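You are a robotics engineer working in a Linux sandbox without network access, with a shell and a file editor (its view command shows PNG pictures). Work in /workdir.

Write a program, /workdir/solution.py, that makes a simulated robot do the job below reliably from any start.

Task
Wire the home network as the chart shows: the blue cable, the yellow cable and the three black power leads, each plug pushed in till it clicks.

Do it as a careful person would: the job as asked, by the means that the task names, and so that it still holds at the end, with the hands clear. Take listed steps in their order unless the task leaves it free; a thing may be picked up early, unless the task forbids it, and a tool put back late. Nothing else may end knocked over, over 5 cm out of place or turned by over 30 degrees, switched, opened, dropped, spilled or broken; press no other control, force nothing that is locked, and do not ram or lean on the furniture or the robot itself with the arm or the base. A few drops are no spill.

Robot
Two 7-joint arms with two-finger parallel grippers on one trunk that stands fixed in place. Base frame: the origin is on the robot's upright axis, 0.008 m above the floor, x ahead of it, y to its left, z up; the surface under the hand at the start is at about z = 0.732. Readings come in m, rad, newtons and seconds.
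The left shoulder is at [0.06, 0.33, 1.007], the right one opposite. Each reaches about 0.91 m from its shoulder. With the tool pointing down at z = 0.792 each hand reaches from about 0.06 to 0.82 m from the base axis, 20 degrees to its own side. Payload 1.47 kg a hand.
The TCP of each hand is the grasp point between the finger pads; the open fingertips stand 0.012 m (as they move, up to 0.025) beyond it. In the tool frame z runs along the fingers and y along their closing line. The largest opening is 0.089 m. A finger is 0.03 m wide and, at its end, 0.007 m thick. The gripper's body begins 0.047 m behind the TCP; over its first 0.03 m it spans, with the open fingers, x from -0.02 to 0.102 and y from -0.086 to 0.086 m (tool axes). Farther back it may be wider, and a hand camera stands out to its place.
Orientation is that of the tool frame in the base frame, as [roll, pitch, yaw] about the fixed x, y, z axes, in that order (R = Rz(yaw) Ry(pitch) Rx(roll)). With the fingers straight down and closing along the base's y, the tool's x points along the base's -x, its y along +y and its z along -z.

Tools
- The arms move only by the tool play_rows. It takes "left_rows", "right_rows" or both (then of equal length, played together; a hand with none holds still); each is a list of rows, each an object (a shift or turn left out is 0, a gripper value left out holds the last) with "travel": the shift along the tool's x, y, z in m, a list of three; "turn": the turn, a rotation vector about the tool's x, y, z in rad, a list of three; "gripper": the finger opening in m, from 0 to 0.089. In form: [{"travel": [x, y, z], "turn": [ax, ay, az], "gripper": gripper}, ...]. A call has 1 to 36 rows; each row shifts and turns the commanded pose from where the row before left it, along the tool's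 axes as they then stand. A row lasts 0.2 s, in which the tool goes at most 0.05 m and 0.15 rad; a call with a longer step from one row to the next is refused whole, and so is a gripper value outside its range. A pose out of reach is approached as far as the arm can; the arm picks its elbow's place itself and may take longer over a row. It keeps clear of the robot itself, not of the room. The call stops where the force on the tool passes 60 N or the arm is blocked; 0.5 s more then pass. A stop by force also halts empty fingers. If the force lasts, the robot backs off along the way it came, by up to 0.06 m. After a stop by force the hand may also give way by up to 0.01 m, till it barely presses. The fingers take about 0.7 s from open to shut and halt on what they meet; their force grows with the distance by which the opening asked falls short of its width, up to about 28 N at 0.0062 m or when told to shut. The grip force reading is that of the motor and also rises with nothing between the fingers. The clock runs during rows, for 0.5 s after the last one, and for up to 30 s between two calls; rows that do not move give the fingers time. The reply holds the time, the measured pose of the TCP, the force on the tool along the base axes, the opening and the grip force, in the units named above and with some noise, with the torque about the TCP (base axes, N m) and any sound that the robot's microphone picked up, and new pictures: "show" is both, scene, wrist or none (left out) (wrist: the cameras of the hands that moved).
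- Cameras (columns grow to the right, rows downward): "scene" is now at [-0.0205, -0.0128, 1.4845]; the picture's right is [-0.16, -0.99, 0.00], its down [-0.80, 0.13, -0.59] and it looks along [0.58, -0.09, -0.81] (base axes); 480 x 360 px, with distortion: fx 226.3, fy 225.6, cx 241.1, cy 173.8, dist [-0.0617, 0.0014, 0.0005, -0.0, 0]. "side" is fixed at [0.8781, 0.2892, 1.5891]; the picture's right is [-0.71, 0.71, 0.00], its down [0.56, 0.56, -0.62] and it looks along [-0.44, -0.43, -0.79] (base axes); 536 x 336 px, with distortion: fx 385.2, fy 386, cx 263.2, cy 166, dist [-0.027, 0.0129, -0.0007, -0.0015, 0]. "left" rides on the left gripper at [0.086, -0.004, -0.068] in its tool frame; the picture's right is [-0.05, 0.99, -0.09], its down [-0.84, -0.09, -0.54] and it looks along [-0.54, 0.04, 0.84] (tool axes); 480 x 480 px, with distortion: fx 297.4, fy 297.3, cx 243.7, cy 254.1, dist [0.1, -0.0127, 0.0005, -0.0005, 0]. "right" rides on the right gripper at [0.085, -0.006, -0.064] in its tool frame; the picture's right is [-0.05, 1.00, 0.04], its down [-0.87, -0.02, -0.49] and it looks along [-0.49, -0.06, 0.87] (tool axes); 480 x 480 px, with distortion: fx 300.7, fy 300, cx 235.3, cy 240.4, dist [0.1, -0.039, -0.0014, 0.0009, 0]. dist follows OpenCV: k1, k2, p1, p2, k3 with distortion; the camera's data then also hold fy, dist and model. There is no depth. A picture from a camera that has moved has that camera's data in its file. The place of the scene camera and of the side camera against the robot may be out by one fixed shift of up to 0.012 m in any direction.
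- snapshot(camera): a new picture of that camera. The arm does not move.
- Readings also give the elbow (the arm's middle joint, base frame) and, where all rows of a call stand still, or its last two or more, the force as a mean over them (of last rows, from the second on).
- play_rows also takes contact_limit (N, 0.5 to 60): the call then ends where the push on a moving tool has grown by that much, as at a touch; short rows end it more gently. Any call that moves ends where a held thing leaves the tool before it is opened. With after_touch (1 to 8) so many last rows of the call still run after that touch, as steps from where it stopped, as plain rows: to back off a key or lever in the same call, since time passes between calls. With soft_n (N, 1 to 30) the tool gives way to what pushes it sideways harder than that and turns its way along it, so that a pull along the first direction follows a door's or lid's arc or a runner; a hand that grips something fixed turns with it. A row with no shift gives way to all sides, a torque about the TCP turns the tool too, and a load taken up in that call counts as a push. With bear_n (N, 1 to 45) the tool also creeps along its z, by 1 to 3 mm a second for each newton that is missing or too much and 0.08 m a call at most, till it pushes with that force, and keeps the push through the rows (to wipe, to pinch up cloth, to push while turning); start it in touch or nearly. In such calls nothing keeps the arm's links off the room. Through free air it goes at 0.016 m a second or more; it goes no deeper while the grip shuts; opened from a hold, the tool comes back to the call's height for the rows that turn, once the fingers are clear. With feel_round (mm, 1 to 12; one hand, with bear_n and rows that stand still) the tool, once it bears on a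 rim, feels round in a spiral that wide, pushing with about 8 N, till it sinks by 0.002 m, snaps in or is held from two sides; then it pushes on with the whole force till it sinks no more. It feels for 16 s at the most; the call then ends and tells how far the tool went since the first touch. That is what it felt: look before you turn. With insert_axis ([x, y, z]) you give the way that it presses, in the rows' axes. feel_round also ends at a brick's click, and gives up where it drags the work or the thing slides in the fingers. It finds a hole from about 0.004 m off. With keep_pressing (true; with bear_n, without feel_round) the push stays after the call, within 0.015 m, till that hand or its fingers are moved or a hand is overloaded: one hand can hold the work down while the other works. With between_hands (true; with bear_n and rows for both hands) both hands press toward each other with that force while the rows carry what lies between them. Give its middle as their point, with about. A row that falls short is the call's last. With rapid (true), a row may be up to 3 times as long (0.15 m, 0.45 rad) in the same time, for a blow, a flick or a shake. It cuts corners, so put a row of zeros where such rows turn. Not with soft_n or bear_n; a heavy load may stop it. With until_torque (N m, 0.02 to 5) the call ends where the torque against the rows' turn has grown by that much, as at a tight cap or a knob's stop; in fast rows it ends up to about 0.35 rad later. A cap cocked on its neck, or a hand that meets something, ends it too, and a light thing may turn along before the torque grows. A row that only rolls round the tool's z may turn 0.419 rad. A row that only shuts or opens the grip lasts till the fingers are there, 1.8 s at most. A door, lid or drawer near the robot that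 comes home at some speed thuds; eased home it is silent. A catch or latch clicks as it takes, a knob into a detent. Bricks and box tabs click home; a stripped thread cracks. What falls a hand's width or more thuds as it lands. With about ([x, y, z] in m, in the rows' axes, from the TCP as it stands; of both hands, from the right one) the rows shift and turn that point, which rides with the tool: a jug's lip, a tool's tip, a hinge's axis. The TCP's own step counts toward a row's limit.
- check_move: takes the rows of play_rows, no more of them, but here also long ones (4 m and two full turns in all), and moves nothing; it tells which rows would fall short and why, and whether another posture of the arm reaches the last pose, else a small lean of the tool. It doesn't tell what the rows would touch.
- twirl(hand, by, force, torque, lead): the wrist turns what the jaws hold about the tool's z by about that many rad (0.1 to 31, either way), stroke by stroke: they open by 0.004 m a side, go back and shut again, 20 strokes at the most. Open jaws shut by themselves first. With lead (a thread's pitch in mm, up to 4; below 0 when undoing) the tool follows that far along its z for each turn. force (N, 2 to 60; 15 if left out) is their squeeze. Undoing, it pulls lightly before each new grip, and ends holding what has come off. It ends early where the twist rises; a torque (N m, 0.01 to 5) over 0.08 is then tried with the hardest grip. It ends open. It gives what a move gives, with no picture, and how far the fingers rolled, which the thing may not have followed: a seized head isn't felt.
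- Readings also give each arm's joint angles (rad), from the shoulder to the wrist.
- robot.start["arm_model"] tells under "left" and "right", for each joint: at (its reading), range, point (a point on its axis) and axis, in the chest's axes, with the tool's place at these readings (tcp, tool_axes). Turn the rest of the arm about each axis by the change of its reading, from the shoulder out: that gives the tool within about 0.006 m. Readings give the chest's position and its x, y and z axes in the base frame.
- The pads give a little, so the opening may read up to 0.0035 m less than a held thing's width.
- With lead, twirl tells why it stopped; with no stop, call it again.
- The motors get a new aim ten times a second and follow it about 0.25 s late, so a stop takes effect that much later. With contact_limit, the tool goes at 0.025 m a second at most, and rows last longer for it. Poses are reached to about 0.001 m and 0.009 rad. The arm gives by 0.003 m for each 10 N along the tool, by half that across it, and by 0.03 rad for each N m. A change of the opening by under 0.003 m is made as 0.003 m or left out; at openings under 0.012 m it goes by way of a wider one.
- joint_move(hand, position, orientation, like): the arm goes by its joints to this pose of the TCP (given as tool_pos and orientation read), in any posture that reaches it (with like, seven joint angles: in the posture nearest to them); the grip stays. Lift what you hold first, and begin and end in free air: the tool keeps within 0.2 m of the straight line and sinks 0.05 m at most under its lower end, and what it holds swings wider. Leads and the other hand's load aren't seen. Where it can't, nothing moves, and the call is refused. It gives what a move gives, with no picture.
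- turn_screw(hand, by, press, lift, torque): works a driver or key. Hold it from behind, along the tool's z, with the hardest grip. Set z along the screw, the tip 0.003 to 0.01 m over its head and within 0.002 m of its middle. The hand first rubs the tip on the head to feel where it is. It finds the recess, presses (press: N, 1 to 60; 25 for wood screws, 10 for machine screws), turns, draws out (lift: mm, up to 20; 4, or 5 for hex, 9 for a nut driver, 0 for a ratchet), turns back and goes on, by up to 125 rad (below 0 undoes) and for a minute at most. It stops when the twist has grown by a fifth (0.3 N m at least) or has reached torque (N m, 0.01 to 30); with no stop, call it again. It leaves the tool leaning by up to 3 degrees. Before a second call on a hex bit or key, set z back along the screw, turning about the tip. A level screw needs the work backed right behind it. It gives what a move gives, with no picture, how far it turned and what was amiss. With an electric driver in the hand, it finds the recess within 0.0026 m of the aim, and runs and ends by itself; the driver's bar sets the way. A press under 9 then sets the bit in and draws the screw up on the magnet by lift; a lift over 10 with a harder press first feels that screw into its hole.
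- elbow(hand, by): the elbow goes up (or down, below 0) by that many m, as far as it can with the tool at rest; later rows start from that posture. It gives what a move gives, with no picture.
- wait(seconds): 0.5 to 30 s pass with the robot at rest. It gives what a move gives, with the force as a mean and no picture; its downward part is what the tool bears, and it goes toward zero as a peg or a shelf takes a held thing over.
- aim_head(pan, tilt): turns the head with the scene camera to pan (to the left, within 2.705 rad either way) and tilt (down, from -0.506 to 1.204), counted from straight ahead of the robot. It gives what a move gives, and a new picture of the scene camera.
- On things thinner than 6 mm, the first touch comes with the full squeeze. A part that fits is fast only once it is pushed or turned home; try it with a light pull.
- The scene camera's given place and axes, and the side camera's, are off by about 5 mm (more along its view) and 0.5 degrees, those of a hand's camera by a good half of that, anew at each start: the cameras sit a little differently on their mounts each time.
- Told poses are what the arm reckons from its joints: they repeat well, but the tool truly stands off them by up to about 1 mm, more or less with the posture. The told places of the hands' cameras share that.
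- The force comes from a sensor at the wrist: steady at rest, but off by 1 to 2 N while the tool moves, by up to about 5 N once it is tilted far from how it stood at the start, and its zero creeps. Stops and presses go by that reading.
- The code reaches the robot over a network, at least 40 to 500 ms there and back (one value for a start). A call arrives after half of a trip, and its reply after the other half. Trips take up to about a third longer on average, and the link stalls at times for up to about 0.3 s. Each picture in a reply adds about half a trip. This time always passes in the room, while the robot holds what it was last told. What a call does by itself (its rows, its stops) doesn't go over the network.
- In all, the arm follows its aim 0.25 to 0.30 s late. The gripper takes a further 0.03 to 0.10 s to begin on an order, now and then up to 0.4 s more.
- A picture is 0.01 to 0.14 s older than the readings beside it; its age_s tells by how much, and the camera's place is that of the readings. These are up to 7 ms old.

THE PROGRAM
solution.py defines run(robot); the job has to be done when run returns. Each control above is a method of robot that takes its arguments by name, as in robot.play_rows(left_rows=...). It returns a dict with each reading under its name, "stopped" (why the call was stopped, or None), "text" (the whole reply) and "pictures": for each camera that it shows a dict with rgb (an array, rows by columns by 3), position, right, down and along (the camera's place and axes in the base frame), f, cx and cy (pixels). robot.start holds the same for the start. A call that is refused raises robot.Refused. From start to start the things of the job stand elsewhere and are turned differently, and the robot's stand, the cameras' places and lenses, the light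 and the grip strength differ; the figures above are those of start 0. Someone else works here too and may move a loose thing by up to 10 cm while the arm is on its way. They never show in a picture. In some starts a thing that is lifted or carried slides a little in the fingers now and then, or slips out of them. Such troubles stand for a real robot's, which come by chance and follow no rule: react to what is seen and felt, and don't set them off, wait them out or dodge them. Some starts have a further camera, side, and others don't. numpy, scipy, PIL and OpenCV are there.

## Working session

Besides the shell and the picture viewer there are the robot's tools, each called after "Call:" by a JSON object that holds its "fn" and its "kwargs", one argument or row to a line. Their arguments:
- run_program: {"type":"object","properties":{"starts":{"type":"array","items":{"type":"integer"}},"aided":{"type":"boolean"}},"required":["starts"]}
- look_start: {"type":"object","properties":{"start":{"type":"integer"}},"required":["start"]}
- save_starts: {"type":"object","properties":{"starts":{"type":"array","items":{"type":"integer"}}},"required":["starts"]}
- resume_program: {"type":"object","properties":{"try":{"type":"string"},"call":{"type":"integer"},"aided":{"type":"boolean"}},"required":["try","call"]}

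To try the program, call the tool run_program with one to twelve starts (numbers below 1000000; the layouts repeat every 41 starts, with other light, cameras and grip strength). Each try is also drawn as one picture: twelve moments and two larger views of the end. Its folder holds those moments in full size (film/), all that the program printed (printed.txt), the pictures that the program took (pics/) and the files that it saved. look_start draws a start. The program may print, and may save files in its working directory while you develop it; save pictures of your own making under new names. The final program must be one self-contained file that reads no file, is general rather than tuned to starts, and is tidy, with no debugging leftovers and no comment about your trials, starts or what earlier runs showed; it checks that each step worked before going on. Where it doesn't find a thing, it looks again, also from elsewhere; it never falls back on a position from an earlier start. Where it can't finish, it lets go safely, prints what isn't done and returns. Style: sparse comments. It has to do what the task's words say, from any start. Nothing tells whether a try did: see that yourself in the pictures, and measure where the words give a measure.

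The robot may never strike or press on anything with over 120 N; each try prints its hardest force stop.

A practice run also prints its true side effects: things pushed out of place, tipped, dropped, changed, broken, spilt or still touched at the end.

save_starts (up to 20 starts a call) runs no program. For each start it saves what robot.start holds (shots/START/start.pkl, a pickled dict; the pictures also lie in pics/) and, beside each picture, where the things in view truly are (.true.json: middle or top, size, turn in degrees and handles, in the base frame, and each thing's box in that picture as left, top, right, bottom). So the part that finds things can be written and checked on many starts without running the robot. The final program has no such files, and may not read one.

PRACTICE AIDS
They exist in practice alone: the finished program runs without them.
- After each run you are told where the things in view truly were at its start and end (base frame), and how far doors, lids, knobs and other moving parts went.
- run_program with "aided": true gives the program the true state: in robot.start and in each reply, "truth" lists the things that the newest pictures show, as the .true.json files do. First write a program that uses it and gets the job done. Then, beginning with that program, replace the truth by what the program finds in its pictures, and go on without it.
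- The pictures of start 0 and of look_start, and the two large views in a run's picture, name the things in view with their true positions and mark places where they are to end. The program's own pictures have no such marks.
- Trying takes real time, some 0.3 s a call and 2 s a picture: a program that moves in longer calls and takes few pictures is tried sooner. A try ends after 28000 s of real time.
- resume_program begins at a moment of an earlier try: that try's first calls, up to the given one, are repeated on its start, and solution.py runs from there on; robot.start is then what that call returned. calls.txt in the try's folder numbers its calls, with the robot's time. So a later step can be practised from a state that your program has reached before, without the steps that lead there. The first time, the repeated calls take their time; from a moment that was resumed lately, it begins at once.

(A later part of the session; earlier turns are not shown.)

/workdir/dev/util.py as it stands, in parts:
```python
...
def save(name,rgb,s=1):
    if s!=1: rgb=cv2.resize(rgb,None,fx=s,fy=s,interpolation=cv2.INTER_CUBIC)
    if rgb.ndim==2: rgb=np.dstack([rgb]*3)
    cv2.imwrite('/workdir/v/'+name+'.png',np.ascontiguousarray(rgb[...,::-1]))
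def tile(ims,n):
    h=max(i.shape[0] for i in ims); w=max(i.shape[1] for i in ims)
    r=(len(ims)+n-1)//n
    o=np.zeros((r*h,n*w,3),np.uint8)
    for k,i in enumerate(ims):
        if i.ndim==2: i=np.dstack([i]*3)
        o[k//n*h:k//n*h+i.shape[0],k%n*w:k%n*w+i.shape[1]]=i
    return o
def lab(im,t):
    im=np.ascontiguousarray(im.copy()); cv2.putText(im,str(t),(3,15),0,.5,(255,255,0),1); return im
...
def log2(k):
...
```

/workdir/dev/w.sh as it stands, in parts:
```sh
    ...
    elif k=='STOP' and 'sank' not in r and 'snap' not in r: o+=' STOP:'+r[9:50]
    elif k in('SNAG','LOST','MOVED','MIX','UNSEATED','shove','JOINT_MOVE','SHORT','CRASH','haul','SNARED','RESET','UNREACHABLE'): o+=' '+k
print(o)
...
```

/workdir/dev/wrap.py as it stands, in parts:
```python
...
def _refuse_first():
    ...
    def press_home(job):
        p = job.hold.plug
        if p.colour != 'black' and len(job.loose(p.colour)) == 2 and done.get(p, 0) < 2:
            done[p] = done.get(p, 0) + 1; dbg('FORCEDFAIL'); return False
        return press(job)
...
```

```bash
cd /workdir/dev; sed -i "s/'RESET','UNREACHABLE')/'RESET','UNREACHABLE','AWAY','FORCEDFAIL')/" w.sh; for s in 1352 1393; do echo == $s; ./w.sh 036_start$s | sed 's/ JOINT_MOVE//g; s/FORCEDFAIL/FF/' | grep -E " (l[67]|u[89])\(" | cut -c1-220; done
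```

```text
== 1352
c143 F l l6(28,267,7,132)->1 UNREACHABLE UNREACHABLE g0/.010 lay(0,230,103 c0.00)
c166 S l u8(122,297,7,110)->4 g0/.000 lay(150,200,103 c0.00)
c187 F l l6(0,226,7,110)->1 g1/.009 FF AWAY lay(-15,100,23 c0.00)
c213 F l l6(-18,102,7,61)->1 g1/.000 short0.0009 spare0.0046 lay(-30,140,53 c0.00)
c234 F l l6(-32,139,7,65)->1 g0/.000 MOVED shortinf spare-1.0000 SHORT
c248 F l l6(-32,138,7,65)->1 g0/.000 SHORT shortinf spare-1.0000 SHORT
c262 F l l6(-32,139,7,65)->1 ERR 0.5 -1.5 -4.3 -2 t93 g0/.000 tow0.0661/0.0661 pinch0.0048
c309 F r u9(749,187,7,-84)->10 g1/.000 FF lay(750,140,-88 c0.00)
c335 F r u9(750,138,7,-84)->10 g1/.000 FF lay(750,180,-88 c0.00)
c361 F r u9(751,178,7,-84)->10 g1/.000 p14:5 R9:10 OK
c410 F l u8(126,179,7,91)->4 g1/.000 p14:10 OK
c432 F l l6(64,89,15,110)->1 g0/.000 short0.0010 spare-0.0009 END lay(60,130,103 c0.00)
c453 F l l6(60,128,7,106)!->1 ERR 1.4 3.2 2.2 -90 t91 g1/.005 short0.0006 spare-0.0021 lay(60,170,102 c0.00) haul pinch0.0044 <thud>
c496 S l l7(231,114,7,87)!->2 ERR 2.5 2.1 -0.5 -152 t78 g0/.001 short0.0010 spare-0.0017 lay(210,220,77 c0.00)
c517 F r l6(617,190,7,-107)!->1 ERR -1.4 -0.3 -2.3 44 t87 g0/.000 short0.0010 spare-0.0009 END lay(495,120,-82 c0.00)
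c537 F l l6(496,122,7,-77)!->1 ERR 3.2 -1.4 -3.3 177 t89 g1/.000 short0.0009 spare0.0035 lay(525,230,-82 c0.00)
c561 F r l6(529,227,7,-96)!->1 ERR 3.7 -1.2 -1.2 177 t86 g0/.000 short0.0005 spare-0.0012 END lay(495,130,-102 c0.00)
c582 F l l6(507,121,7,-84)!->1 ERR 3.7 -1.8 -3.3 177 t87 g1/.000 FF AWAY SNAG lay(-30,80,-5 c0.00)
c613 F l l6(-44,81,7,23)!->1 ERR 1.8 -0.2 -3.3 178 t90 g1/.000 short0.0009 spare0.0050 lay(-30,160,11 c0.00)
c635 F l l6(-38,162,7,46)!->1 ERR 2.4 1.2 -3.3 -178 t90 g0/.000 END lay(-30,220,41 c0.00)
c658 F l l6(-26,218,7,61)!->1 ERR 3.6 2.1 -3.3 -179 t90 g1/.001 MOVED shortinf spare-1.0000
c674 F l l6(-25,218,7,61)!->1 ERR 3.5 2.1 -3.3 179 t90 g1/.000 short0.0010 spare0.0046 lay(-30,170,56 c0.00)
c696 F l l6(-31,169,7,53)!->1 ERR 2.3 1.7 -3.3 -178 t90 g0/.000 short0.0005 spare-0.0009 END lay(-30,220,50 c0.00)
c718 F l l6(-26,216,7,61)!->1 ERR 2.8 2.0 -3.3 -178 t90 g1/.000 short0.0002 spare0.0050 lay(-15,170,58 c0.00)
c740 F l l6(-22,170,7,57)!->1 ERR 3.0 1.7 -3.3 -179 t90 g0/.000 MOVED shortinf spare-1.0000
c756 F l l6(-22,170,7,57)!->1 ERR 3.3 1.6 -3.3 -179 t90 g0/.000 MOVED shortinf spare-1.0000
c773 F l l6(-22,170,7,57)!->1 ERR 3.5 0.8 -0.8 179 t90 g0/.000 tow0.0505/0.0505 pinch0.0041
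c797 F l l6(-40,72,7,35)!->1 ERR 1.9 -0.6 -3.3 -179 t90 g0/.000 short0.0005 spare-0.0009 END lay(-30,140,29 c0.00)
== 1393
c137 F l l6(30,272,7,136)->1 UNREACHABLE UNREACHABLE g0/.019 lay(-15,240,103 c0.00)
c160 F l l6(-15,238,7,113)->1 g1/.000 FF AWAY lay(-30,130,51 c0.00)
c186 F l l6(-34,139,7,87)->1 ERR -0.5 -0.0 -3.8 -2 t93 g1/.005 short0.0007 spare0.0044 lay(-30,180,83 c0.00)
c208 F l l6(-35,175,7,83)->1 ERR 0.3 -1.6 -3.8 -3 t92 UNREACHABLE g0/.000 MOVED shortinf spare-1.0000
c224 F l l6(-35,175,7,83)->1 ERR 0.1 -1.7 -3.8 -3 t92 UNREACHABLE g0/.000 MOVED shortinf spare-1.0000
c241 F l l6(-35,175,7,83)->1 ERR 0.4 0.4 -3.8 -2 t92 UNREACHABLE g0/.000 tow0.066/0.066 pinch0.0046
c313 F r u9(703,188,7,-92)->10 g1/.020 FF AWAY lay(690,100,-62 c0.00)
c338 F r u9(691,99,7,-58)->10 g1/.000 FF AWAY lay(705,140,-62 c0.00)
c362 F r u9(706,139,7,-58)->10 g1/.000 p14:-1 F12:6 R9:7 B17:11 OK
c413 F l u8(134,285,7,110)->4 g1/.000 p14:5 R9:6 B17:6 B22:10 OK
c438 F l l6(-12,133,7,136)->1 g0/.000 short0.0004 spare-0.0290
c455 F l l6(-24,128,7,125)->1 g0/.000 short0.0007 spare-0.0290
c472 F l l6(-35,122,7,117)->1 g0/.000 short0.0004 spare-0.0290
c490 F l l6(-45,114,7,106)->1 g0/.000 short0.0012 spare-0.0290
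c508 F l l6(-54,106,7,102)->1 g0/.000 short0.0004 spare-0.0290
c526 F l l6(-61,95,7,91)->1 g0/.000 short0.0005 spare-0.0290
c544 F l l6(-67,84,7,87)->1 g0/.000 short0.0003 spare-0.0290
c562 F l l6(-70,73,7,83)->1 g0/.000 short0.0006 spare-0.0290
c580 F l l6(-68,63,7,80)->1 ERR -0.3 -0.1 -0.6 -8 t72 g0/.000 short0.0006 spare-0.0290
c598 F l l6(-66,54,7,72)->1 ERR -0.9 -0.5 -1.1 -8 t73 g0/.000 short0.0004 spare-0.0290
c615 F l l6(-62,47,7,68)->1 ERR -0.1 -0.5 -2.1 -14 t71 g0/.000 short0.0012 spare-0.0290
c633 F l l6(-56,40,7,61)->1 ERR 0.1 -0.7 -3.8 -13 t72 g0/.000 short0.0006 spare-0.0290
c651 F l l6(-49,31,7,65)->1 ERR -0.7 -0.0 -0.6 -19 t71 g0/.000 short0.0010 spare-0.0290
c669 F l l6(-43,35,15,50)->1 ERR 0.2 0.2 -0.3 -27 t72 g0/.004 short0.0009 spare-0.0290
c688 S l l6(-39,27,7,-137)!->1 ERR -0.1 -0.3 -0.1 -24 t72 g0/.034 short0.0002 spare-0.0290
c706 S l l6(-34,29,7,-141)!->1 ERR -0.4 0.3 0.4 -23 t72 g0/.023 short0.0004 spare-0.0290
c724 S l l6(-33,25,7,-144)!->1 ERR 0.2 -0.1 -0.6 -28 t73 g0/.034 tow0.0773/0.0884 pinch0.0042
c748 F l l6(-41,44,15,61)->1 g0/.000 short0.0012 spare-0.0290
c767 F l l6(-36,30,7,42)->1 ERR 0.1 0.2 -1.3 -6 t73 g0/.008 short0.0010 spare-0.0290
c785 S l l6(-28,24,7,42)->1 ERR 0.1 0.1 -1.3 -9 t74 g0/.034 STOP:n row 1 (left hand): the held thing left  short0.0003 spare-0.0290
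c804 F l l6(-19,33,7,38)->1 ERR 0.6 -0.2 -2.8 -11 t73 g0/.000 short0.0009 spare-0.0290
c822 F l l6(-39,53,7,61)->1 g0/.000 short0.0011 spare-0.0290
c840 F l l6(-36,44,7,54)->1 g0/.000 tow0.0535/0.0535 pinch0.0042
c863 F l l6(-37,44,7,61)->1 ERR -0.2 -0.8 -1.3 -9 t72 g0/.000 short0.0007 spare-0.0290
c882 F l l6(-34,40,7,46)->1 ERR 0.2 -0.4 -1.1 -8 t73 g0/.000 short0.0013 spare-0.0290
c900 F l l6(-30,34,7,46)->1 ERR 0.4 0.0 -1.3 -12 t73 g0/.000 tow0.1006/0.1006 pinch0.0046
```

```bash
cd /workdir/dev; cat pic.py; python3 - <<'E'
from util import *
for r,cs in (('036_start1393',(137,160,186,208,438,580)),('036_start1352',(143,187,213,234,432,453,613))):
    L=log2('/workdir/runs/'+r)
    print(r,[[i for i in range(c,c+10) if 'left' in L[i][2]['pictures']] for c in cs])
E
grep -l -E "^.c[0-9]+ " ../runs/*_start{40,81,122}/dbg.txt; for d in ../runs/0[23]*_start{40,81,122}; do echo $d; ./w.sh $(basename $d) | sed 's/ JOINT_MOVE//g' | grep -E " (l[67])\(" | cut -c1-200; done; echo upside-down seated:; for d in ../runs/0[23][0-9]_*; do [ -f $d/dbg.txt ] && ./w.sh $(basename $d) 2>/dev/null| grep -E " (l[67]|u[89])\(" | grep -E " -?17[0-9] t" | grep " p14" | sed "s/ JOINT_MOVE//g; s/^/$(basename $d) /"; done | cut -c1-200
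```

```text
# pic.py RUN call[l|r] ... : whole wrist pictures
import sys; from util import *
L=log2('/workdir/runs/'+sys.argv[1]); ims=[]
for a in sys.argv[2:]:
    h={'l':'left','r':'right'}[a[-1]]; c=int(a[:-1])
    while h not in L[c][2]['pictures']: c+=1
    ims.append(lab(L[c][2]['pictures'][h]['rgb'],'%d %s'%(c,h)))
save('a',tile(ims,min(3,len(ims))),0.8)
036_start1393 [[139, 140, 141, 146], [162, 163, 164, 167], [188, 189, 190, 194], [210, 211, 212, 215], [440, 441, 442, 444], [582, 583, 584, 586]]
036_start1352 [[145, 146, 147, 152], [189, 190, 191, 194], [215, 216, 217, 220], [236, 237, 238, 239, 243], [434, 435, 436, 437], [455, 456, 457, 461], [615, 616, 617, 619]]
../runs/010_start40/dbg.txt
../runs/014_start40/dbg.txt
../runs/015_start40/dbg.txt
../runs/016_start40/dbg.txt
../runs/018_start40/dbg.txt
../runs/025_start81/dbg.txt
../runs/0[23]*_start40
../runs/025_start81
c130 F l l6(30,272,7,136)->1 g1/.001 p14:4 R9:12 OK
c154 F r l7(340,279,7,-110)->2 g1/.000 p14:10 OK
../runs/0[23]*_start122
upside-down seated:
024_start61 c198 F l l6(-24,91,7,80)!->1 ERR 2.3 1.9 0.8 -179 t92 g1/.000 p14:8 R9:10 B17:12 OK
024_start61 c290 F l l7(377,229,7,-133)!->2 ERR 3.8 -1.5 0.8 179 t90 g1/.000 p14:5 R9:9 OKgrep: ../runs/*_start122/dbg.txt: No such file or directory
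awk: fatal: cannot open file `/workdir/runs/0[23]*_start40/dbg.txt' for reading: No such file or directory
awk: fatal: cannot open file `/workdir/runs/0[23]*_start122/dbg.txt' for reading: No such file or directory
```

```bash
cd /workdir/dev; python3 - <<'E'
from util import *
ims=[]
for r,cs in (('036_start1393',(167,189,194,441,444,586)),('036_start1352',(194,220,616))):
    L=log2('/workdir/runs/'+r)
    ims+=[lab(L[c][2]['pictures']['left']['rgb'][::-1,::-1],r[-4:]+' %d'%c) for c in cs]
save('a',tile(ims,3),0.9)
E
grep -E "^.c(18[6-9]|19[0-9]|20[0-9]|21[0-9]|43[89]|44[0-9]) " ../runs/036_start1393/dbg.txt | grep -v survey | cut -c1-220
```

```text
[c186 t528 r823] JOINT_MOVE
[c186 t528 r823] FETCH left l6(-34,139,7,87 m0.62) socket 1 tries 3 
[c190 t538 r831] inspect l6(-33,140,6,88 m0.61 ERR -0.5 -0.0 -3.8 -2 t93) raw 7.0 [ 0.015 -0.35 ]
[c191 t540 r832] elbow left 0.0399 from 0.9022 [-1.025  0.803  1.311  1.887 -0.75   1.361 -2.667]
[c191 t540 r832] grasp [1.446 0.04  0.   ] cost -0.52 ready 1 blocked 0.005 width 0.015
[c193 t544 r835] elbow left -0.0246 from 0.5316 [-1.515  0.695  1.621  2.306 -0.724  1.082 -1.908]
[c194 t547 r838] hover 0.6372 [  0.    2.1   0.  120. ]
[c197 t553 r842] pick short 0.0007 spare 0.0044 [0.3 0.  0.1] 23.8
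[c198 t556 r846] lay down -0.03 0.18 1.4537 crowd 0.0
[c208 t583 r884] JOINT_MOVE
[c208 t583 r884] FETCH left l6(-35,175,7,83 m0.76) socket 1 tries 4 
[c212 t593 r892] inspect l6(-35,175,6,84 m0.57 ERR 0.3 -1.6 -3.8 -3 t92) raw 7.0 [ 0.   -0.44]
[c213 t595 r894] elbow left 0.053 from 0.7308 [-1.038  0.468  1.168  2.07  -0.461  1.157 -2.85 ]
[c213 t595 r894] UNREACHABLE [ 0.393  0.336  0.783 -0.192  0.55   0.   ]
[c213 t595 r894] grasp [2.95 0.55 0.  ] cost -1.67 ready 0 blocked 0.000 width 0.029
[c215 t604 r901] hover 0.4657 [-4.2  1.4  0.  60. ]
[c215 t604 r901] MOVED 0.4657 [-4.2  1.4  0.  60. ]
[c215 t604 r901] pick short inf spare -1.0000 [-1.3  0.2  0. ] 0.0
[c438 t1218 r1830] JOINT_MOVE
[c438 t1218 r1830] FETCH left l6(-12,133,7,136 m0.76) socket 1 tries 7 
[c442 t1228 r1838] inspect l6(-12,133,9,130 m0.76 e -0.8 -0.9 -0.8 0 t74) raw 9.5 [-0.225  0.03 ]
[c443 t1230 r1839] elbow left 0.0377 from 0.8926 [-0.955  0.794  1.278  1.859 -0.724  1.354 -2.641]
[c443 t1230 r1840] grasp [0.612 0.55  0.   ] cost -2.30 ready 0 blocked 0.000 width 0.029
[c444 t1234 r1843] hover 0.8295 [-2.1 -0.7  0.   0. ]
[c447 t1240 r1853] pick short 0.0004 spare -0.0290 [ 1.  -0.9 -0.2] 17.6
```

View /workdir/v/a.png

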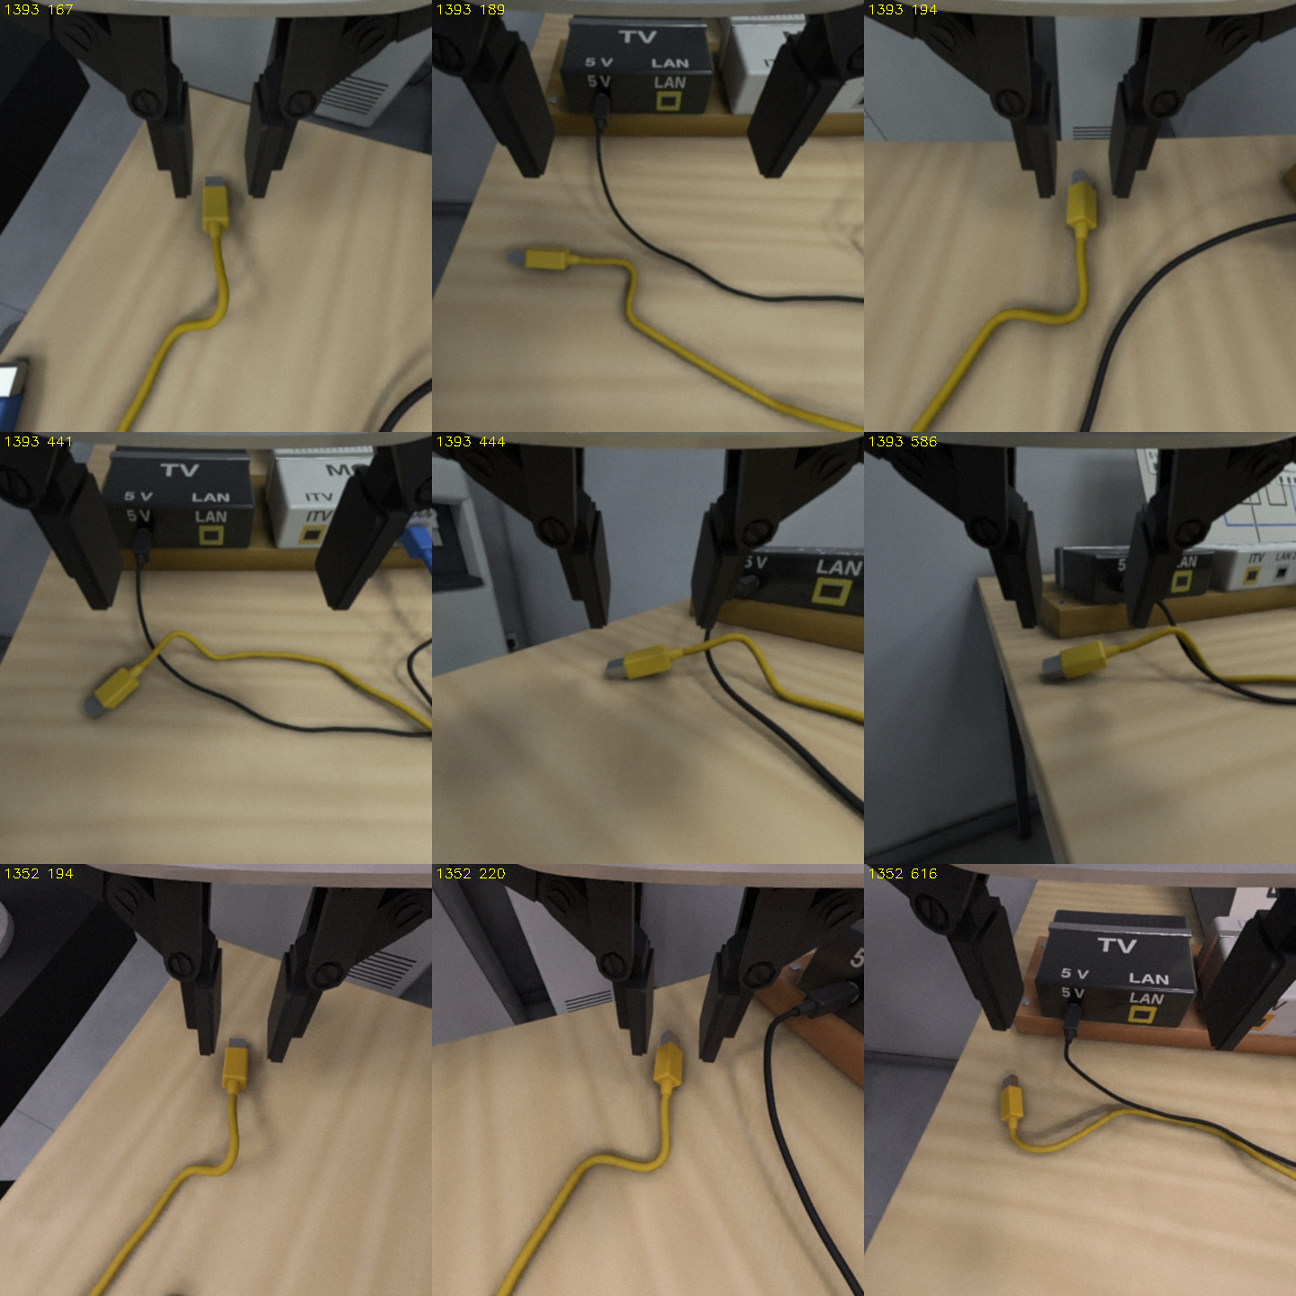

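```bash
cd /workdir/dev; for s in 1570 703 709 719 763 733 714 723 718 732; do echo "== $s $(./w.sh 036_start$s | sed 's/ JOINT_MOVE//g; s/FORCEDFAIL/FF/' | grep -E " (l6|u9)\(" | sed -E 's/^c[0-9]+ //; s/ lay\([^)]*\)//; s/ ERR[^t]*t[0-9]+//; s#/\.[0-9]+##; s/ [lr] / /' | tr '\n' '|' | cut -c1-420)"; done; cat > ../solution.py <<'E'
def run(robot):
    print({k[5:]: robot.start[k] for k in robot.start if k.startswith('left_') and k[5] in 'tocg'}, robot.start['stopped'])
    r = robot.snapshot(camera='scene')
    for t in r.get('truth') or []:
        if 'yellow network plug' in t['name'] and t['centre'][0] > .4: print(t)
E
```

```text
== 1570 F l6(123,198,7,102)->1 g1 FF AWAY|F l6(-14,109,7,57)->1 g1 FF AWAY|F l6(-28,148,7,57)->1 g1 p14:10 OK|F u9(665,230,7,-55)->10 g1 FF AWAY|F u9(688,109,7,-55)->10 g1 FF AWAY|F u9(720,140,7,-58)->10 g1 p14:12 OK|
== 703 S l6(80,211,7,42)->1 g0|F l6(132,236,7,95)->1 g0 short0.0007 spare-0.0009 END|F l6(121,190,7,98)->1 g1 FF|F l6(119,150,7,95)->1 g1 FF AWAY|F l6(-15,110,7,57)->1 g1 p14:11 OK|F u9(572,234,7,-81)->10 g1 FF AWAY|F u9(691,109,7,-58)->10 g1 FF AWAY|F u9(721,140,7,-58)->10 g1 p14:-0 F12:11 OK|
== 709 F l6(121,191,7,102)->1 g1 FF AWAY|F l6(-13,110,7,57)->1 g1 FF AWAY|F l6(-29,150,7,57)->1 g1 p14:11 OK|F u9(671,230,7,-58)->10 g1 FF AWAY|F u9(692,110,7,-55)->10 g1 FF AWAY|F u9(720,140,7,-55)->10 g1 p14:5 R9:8 B17:8 B22:12 OK|
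== 719 F l6(27,228,7,84)->1 g1 FF AWAY|F l6(-14,108,7,58)->1 g1 FF AWAY|F l6(-32,148,7,62)->1 g1 p14:5 R9:6 B17:7 B22:7 B26:12 OK|F u9(577,217,7,-91)->10 g1 FF AWAY|F u9(691,110,7,-57)->10 g1 FF|F u9(708,151,7,-65)->10 g1 p14:0 F12:7 R9:7 B17:7 B22:12 OK|
== 763 F l6(24,254,7,117)->1 g1 FF AWAY|F l6(-31,130,7,57)->1 g1 FF AWAY|F l6(-33,78,7,39)->1 g1 p14:12 OK|F u9(605,204,7,-125)->10 g1 FF|F u9(642,167,7,-88)->10 g1 FF|F u9(645,208,7,-84)->10 g1 p14:-1 F12:6 R9:12 OK|
== 733 F l6(-39,228,7,97)->1 g1 FF AWAY|F l6(-15,111,7,59)->1 g1 FF AWAY|F l6(-36,154,7,67)->1 g1 p14:11 OK|F u9(680,194,7,-105)->10 g1 FF AWAY|F u9(708,110,7,-67)->10 g1 FF AWAY|F u9(677,80,7,-63)->10 g1 p14:11 OK|
== 714 F l6(3,277,7,99)->1 g1 FF|F l6(-16,169,7,99)->1 g1 FF|F l6(-32,127,7,99)->1 g1 p14:-1 F12:10 OK|F u9(584,207,7,-91)->10 g1 FF AWAY|F u9(676,99,7,-57)->10 g1 FF AWAY|F u9(706,130,7,-57)->10 g1 p14:-1 F12:6 R9:11 OK|
== 723 F l6(17,243,7,75)->1 g1 FF AWAY|F l6(0,109,7,56)->1 g1 FF AWAY|F l6(-32,140,7,38)->1 g1 p14:8 R9:12 OK|F u9(700,185,7,-78)->10 g1 FF|F u9(707,229,7,-78)->10 g1 FF|F u9(707,188,7,-74)->10 g1 p14:8 R9:9 B17:14 OK|
== 718 F l6(-29,196,7,87)->1 g1 FF AWAY|F l6(-15,109,7,57)->1 g1 FF AWAY|F l6(-30,149,7,57)->1 g1 p14:11 OK|F u9(744,159,7,-92)->10 g1 FF AWAY|F u9(705,110,7,-58)->10 g1 FF AWAY|F u9(675,81,7,-54)->10 g1 p14:7 R9:12 OK|
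== 732 F l6(41,110,7,55)->1 g1 FF AWAY|F l6(-30,91,7,58)->1 g1 FF AWAY|F l6(-29,139,7,81)->1 g1 p14:7 R9:7 B17:8 B22:12 OK|F u9(677,253,7,-98)->10 g1 FF AWAY|F u9(692,101,7,-57)->10 g1 FF AWAY|F u9(706,141,7,-57)->10 g1 p14:6 R9:6 B17:7 B22:11 OK|
```

Call:
{"fn": "resume_program", "kwargs": {
  "try": "032_start1352",
  "call": 256,
  "aided": true
}}

```text
start 1352: the program ran to its end; ended at 603 s after 1 calls; force stops 0; side effects: net lead yellow a is still touched; picture: runs/037_start1352/film.png
truly, at the start (base frame, m): blue network cable middle [0.329, -0.107, 0.753]; blue network plug middle [0.272, 0.189, 0.755], turned 18.0 degrees; blue network plug middle [0.323, -0.406, 0.755], turned 166.0 degrees; yellow network cable middle [0.303, 0.092, 0.755]; yellow network plug middle [0.308, 0.278, 0.76], turned 39.0 degrees; yellow network plug middle [0.257, -0.122, 0.755], turned 170.0 degrees; black power lead middle [0.333, 0.017, 0.752]; black power plug middle [0.402, 0.289, 0.754], turned -12.0 degrees; black power plug middle [0.259, -0.252, 0.754], turned 153.0 degrees; black power lead middle [0.352, 0.096, 0.751]; black power plug middle [0.376, 0.373, 0.754], turned 2.0 degrees; black power plug middle [0.402, -0.173, 0.754], turned -156.0 degrees; black power lead middle [0.48, -0.028, 0.751]; black power plug middle [0.52, 0.243, 0.754], turned -11.0 degrees; black power plug middle [0.489, -0.277, 0.754], turned -137.0 degrees; wiring chart middle [0.798, -0.115, 0.89], turned -92.0 degrees
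truly, at the end (base frame, m): blue network cable middle [0.39, -0.088, 0.752]; blue network plug middle [0.449, 0.206, 0.755], turned 6.0 degrees; blue network plug middle [0.315, -0.38, 0.755], turned 171.0 degrees; yellow network cable middle [0.382, 0.168, 0.758]; yellow network plug middle [0.556, 0.224, 0.79], turned -95.0 degrees; yellow network plug middle [0.253, 0.005, 0.755], turned 153.0 degrees; black power lead middle [0.346, -0.069, 0.757]; black power plug middle [0.539, 0.0, 0.792], turned -96.0 degrees; black power plug middle [0.251, -0.297, 0.754], turned 140.0 degrees; black power lead middle [0.465, 0.065, 0.767]; black power plug middle [0.566, 0.283, 0.792], turned -95.0 degrees; black power lead middle [0.398, -0.244, 0.758]; black power plug middle [0.523, -0.19, 0.792], turned -96.0 degrees; black power plug middle [0.451, -0.455, 0.754], turned -129.0 degrees; wiring chart middle [0.798, -0.115, 0.89], turned -92.0 degrees
{'tool_pos': [0.5394, 0.2252, 0.8039], 'orientation': [3.14, 0.485, 3.053], 'contact_force': [-0.3, 0.7, -1.9], 'grip_width': 0.0148, 'grasp_force': 20.6} stopped in row 9 (left hand): the force on the tool changed by as much as was asked; the commanded pose now lies on the row's line, as far along as the tool got
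{'name': 'yellow network plug', 'centre': [0.556, 0.224, 0.79], 'size': [0.015, 0.013, 0.05], 'yaw': -95.0, 'tilt': 97, 'foot_top_z': [0.781, 0.799]}
```

Call:
{"fn": "resume_program", "kwargs": {
  "try": "032_start1352",
  "call": 258,
  "aided": true
}}

```text
start 1352: the program ran to its end; ended at 613 s after 1 calls; force stops 0; side effects: net lead yellow a is still touched; picture: runs/038_start1352/film.png
truly, at the start (base frame, m): blue network cable middle [0.329, -0.107, 0.753]; blue network plug middle [0.272, 0.189, 0.755], turned 18.0 degrees; blue network plug middle [0.323, -0.406, 0.755], turned 166.0 degrees; yellow network cable middle [0.303, 0.092, 0.755]; yellow network plug middle [0.308, 0.278, 0.76], turned 39.0 degrees; yellow network plug middle [0.257, -0.122, 0.755], turned 170.0 degrees; black power lead middle [0.333, 0.017, 0.752]; black power plug middle [0.402, 0.289, 0.754], turned -12.0 degrees; black power plug middle [0.259, -0.252, 0.754], turned 153.0 degrees; black power lead middle [0.352, 0.096, 0.751]; black power plug middle [0.376, 0.373, 0.754], turned 2.0 degrees; black power plug middle [0.402, -0.173, 0.754], turned -156.0 degrees; black power lead middle [0.48, -0.028, 0.751]; black power plug middle [0.52, 0.243, 0.754], turned -11.0 degrees; black power plug middle [0.489, -0.277, 0.754], turned -137.0 degrees; wiring chart middle [0.798, -0.115, 0.89], turned -92.0 degrees
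truly, at the end (base frame, m): blue network cable middle [0.39, -0.088, 0.752]; blue network plug middle [0.449, 0.206, 0.755], turned 6.0 degrees; blue network plug middle [0.315, -0.38, 0.755], turned 171.0 degrees; yellow network cable middle [0.383, 0.17, 0.759]; yellow network plug middle [0.557, 0.224, 0.791], turned -95.0 degrees; yellow network plug middle [0.253, 0.008, 0.755], turned 153.0 degrees; black power lead middle [0.346, -0.069, 0.757]; black power plug middle [0.539, 0.0, 0.792], turned -96.0 degrees; black power plug middle [0.251, -0.297, 0.754], turned 140.0 degrees; black power lead middle [0.465, 0.065, 0.767]; black power plug middle [0.566, 0.283, 0.792], turned -95.0 degrees; black power lead middle [0.398, -0.244, 0.758]; black power plug middle [0.523, -0.19, 0.792], turned -96.0 degrees; black power plug middle [0.451, -0.455, 0.754], turned -129.0 degrees; wiring chart middle [0.798, -0.115, 0.89], turned -92.0 degrees
{'tool_pos': [0.5414, 0.225, 0.8041], 'orientation': [3.136, 0.489, 3.047], 'contact_force': [-16.0, 2.3, 3.7], 'grip_width': 0.0148, 'grasp_force': 21.4} None
{'name': 'yellow network plug', 'centre': [0.557, 0.224, 0.791], 'size': [0.015, 0.013, 0.05], 'yaw': -95.0, 'tilt': 94, 'foot_top_z': [0.783, 0.799]}
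```

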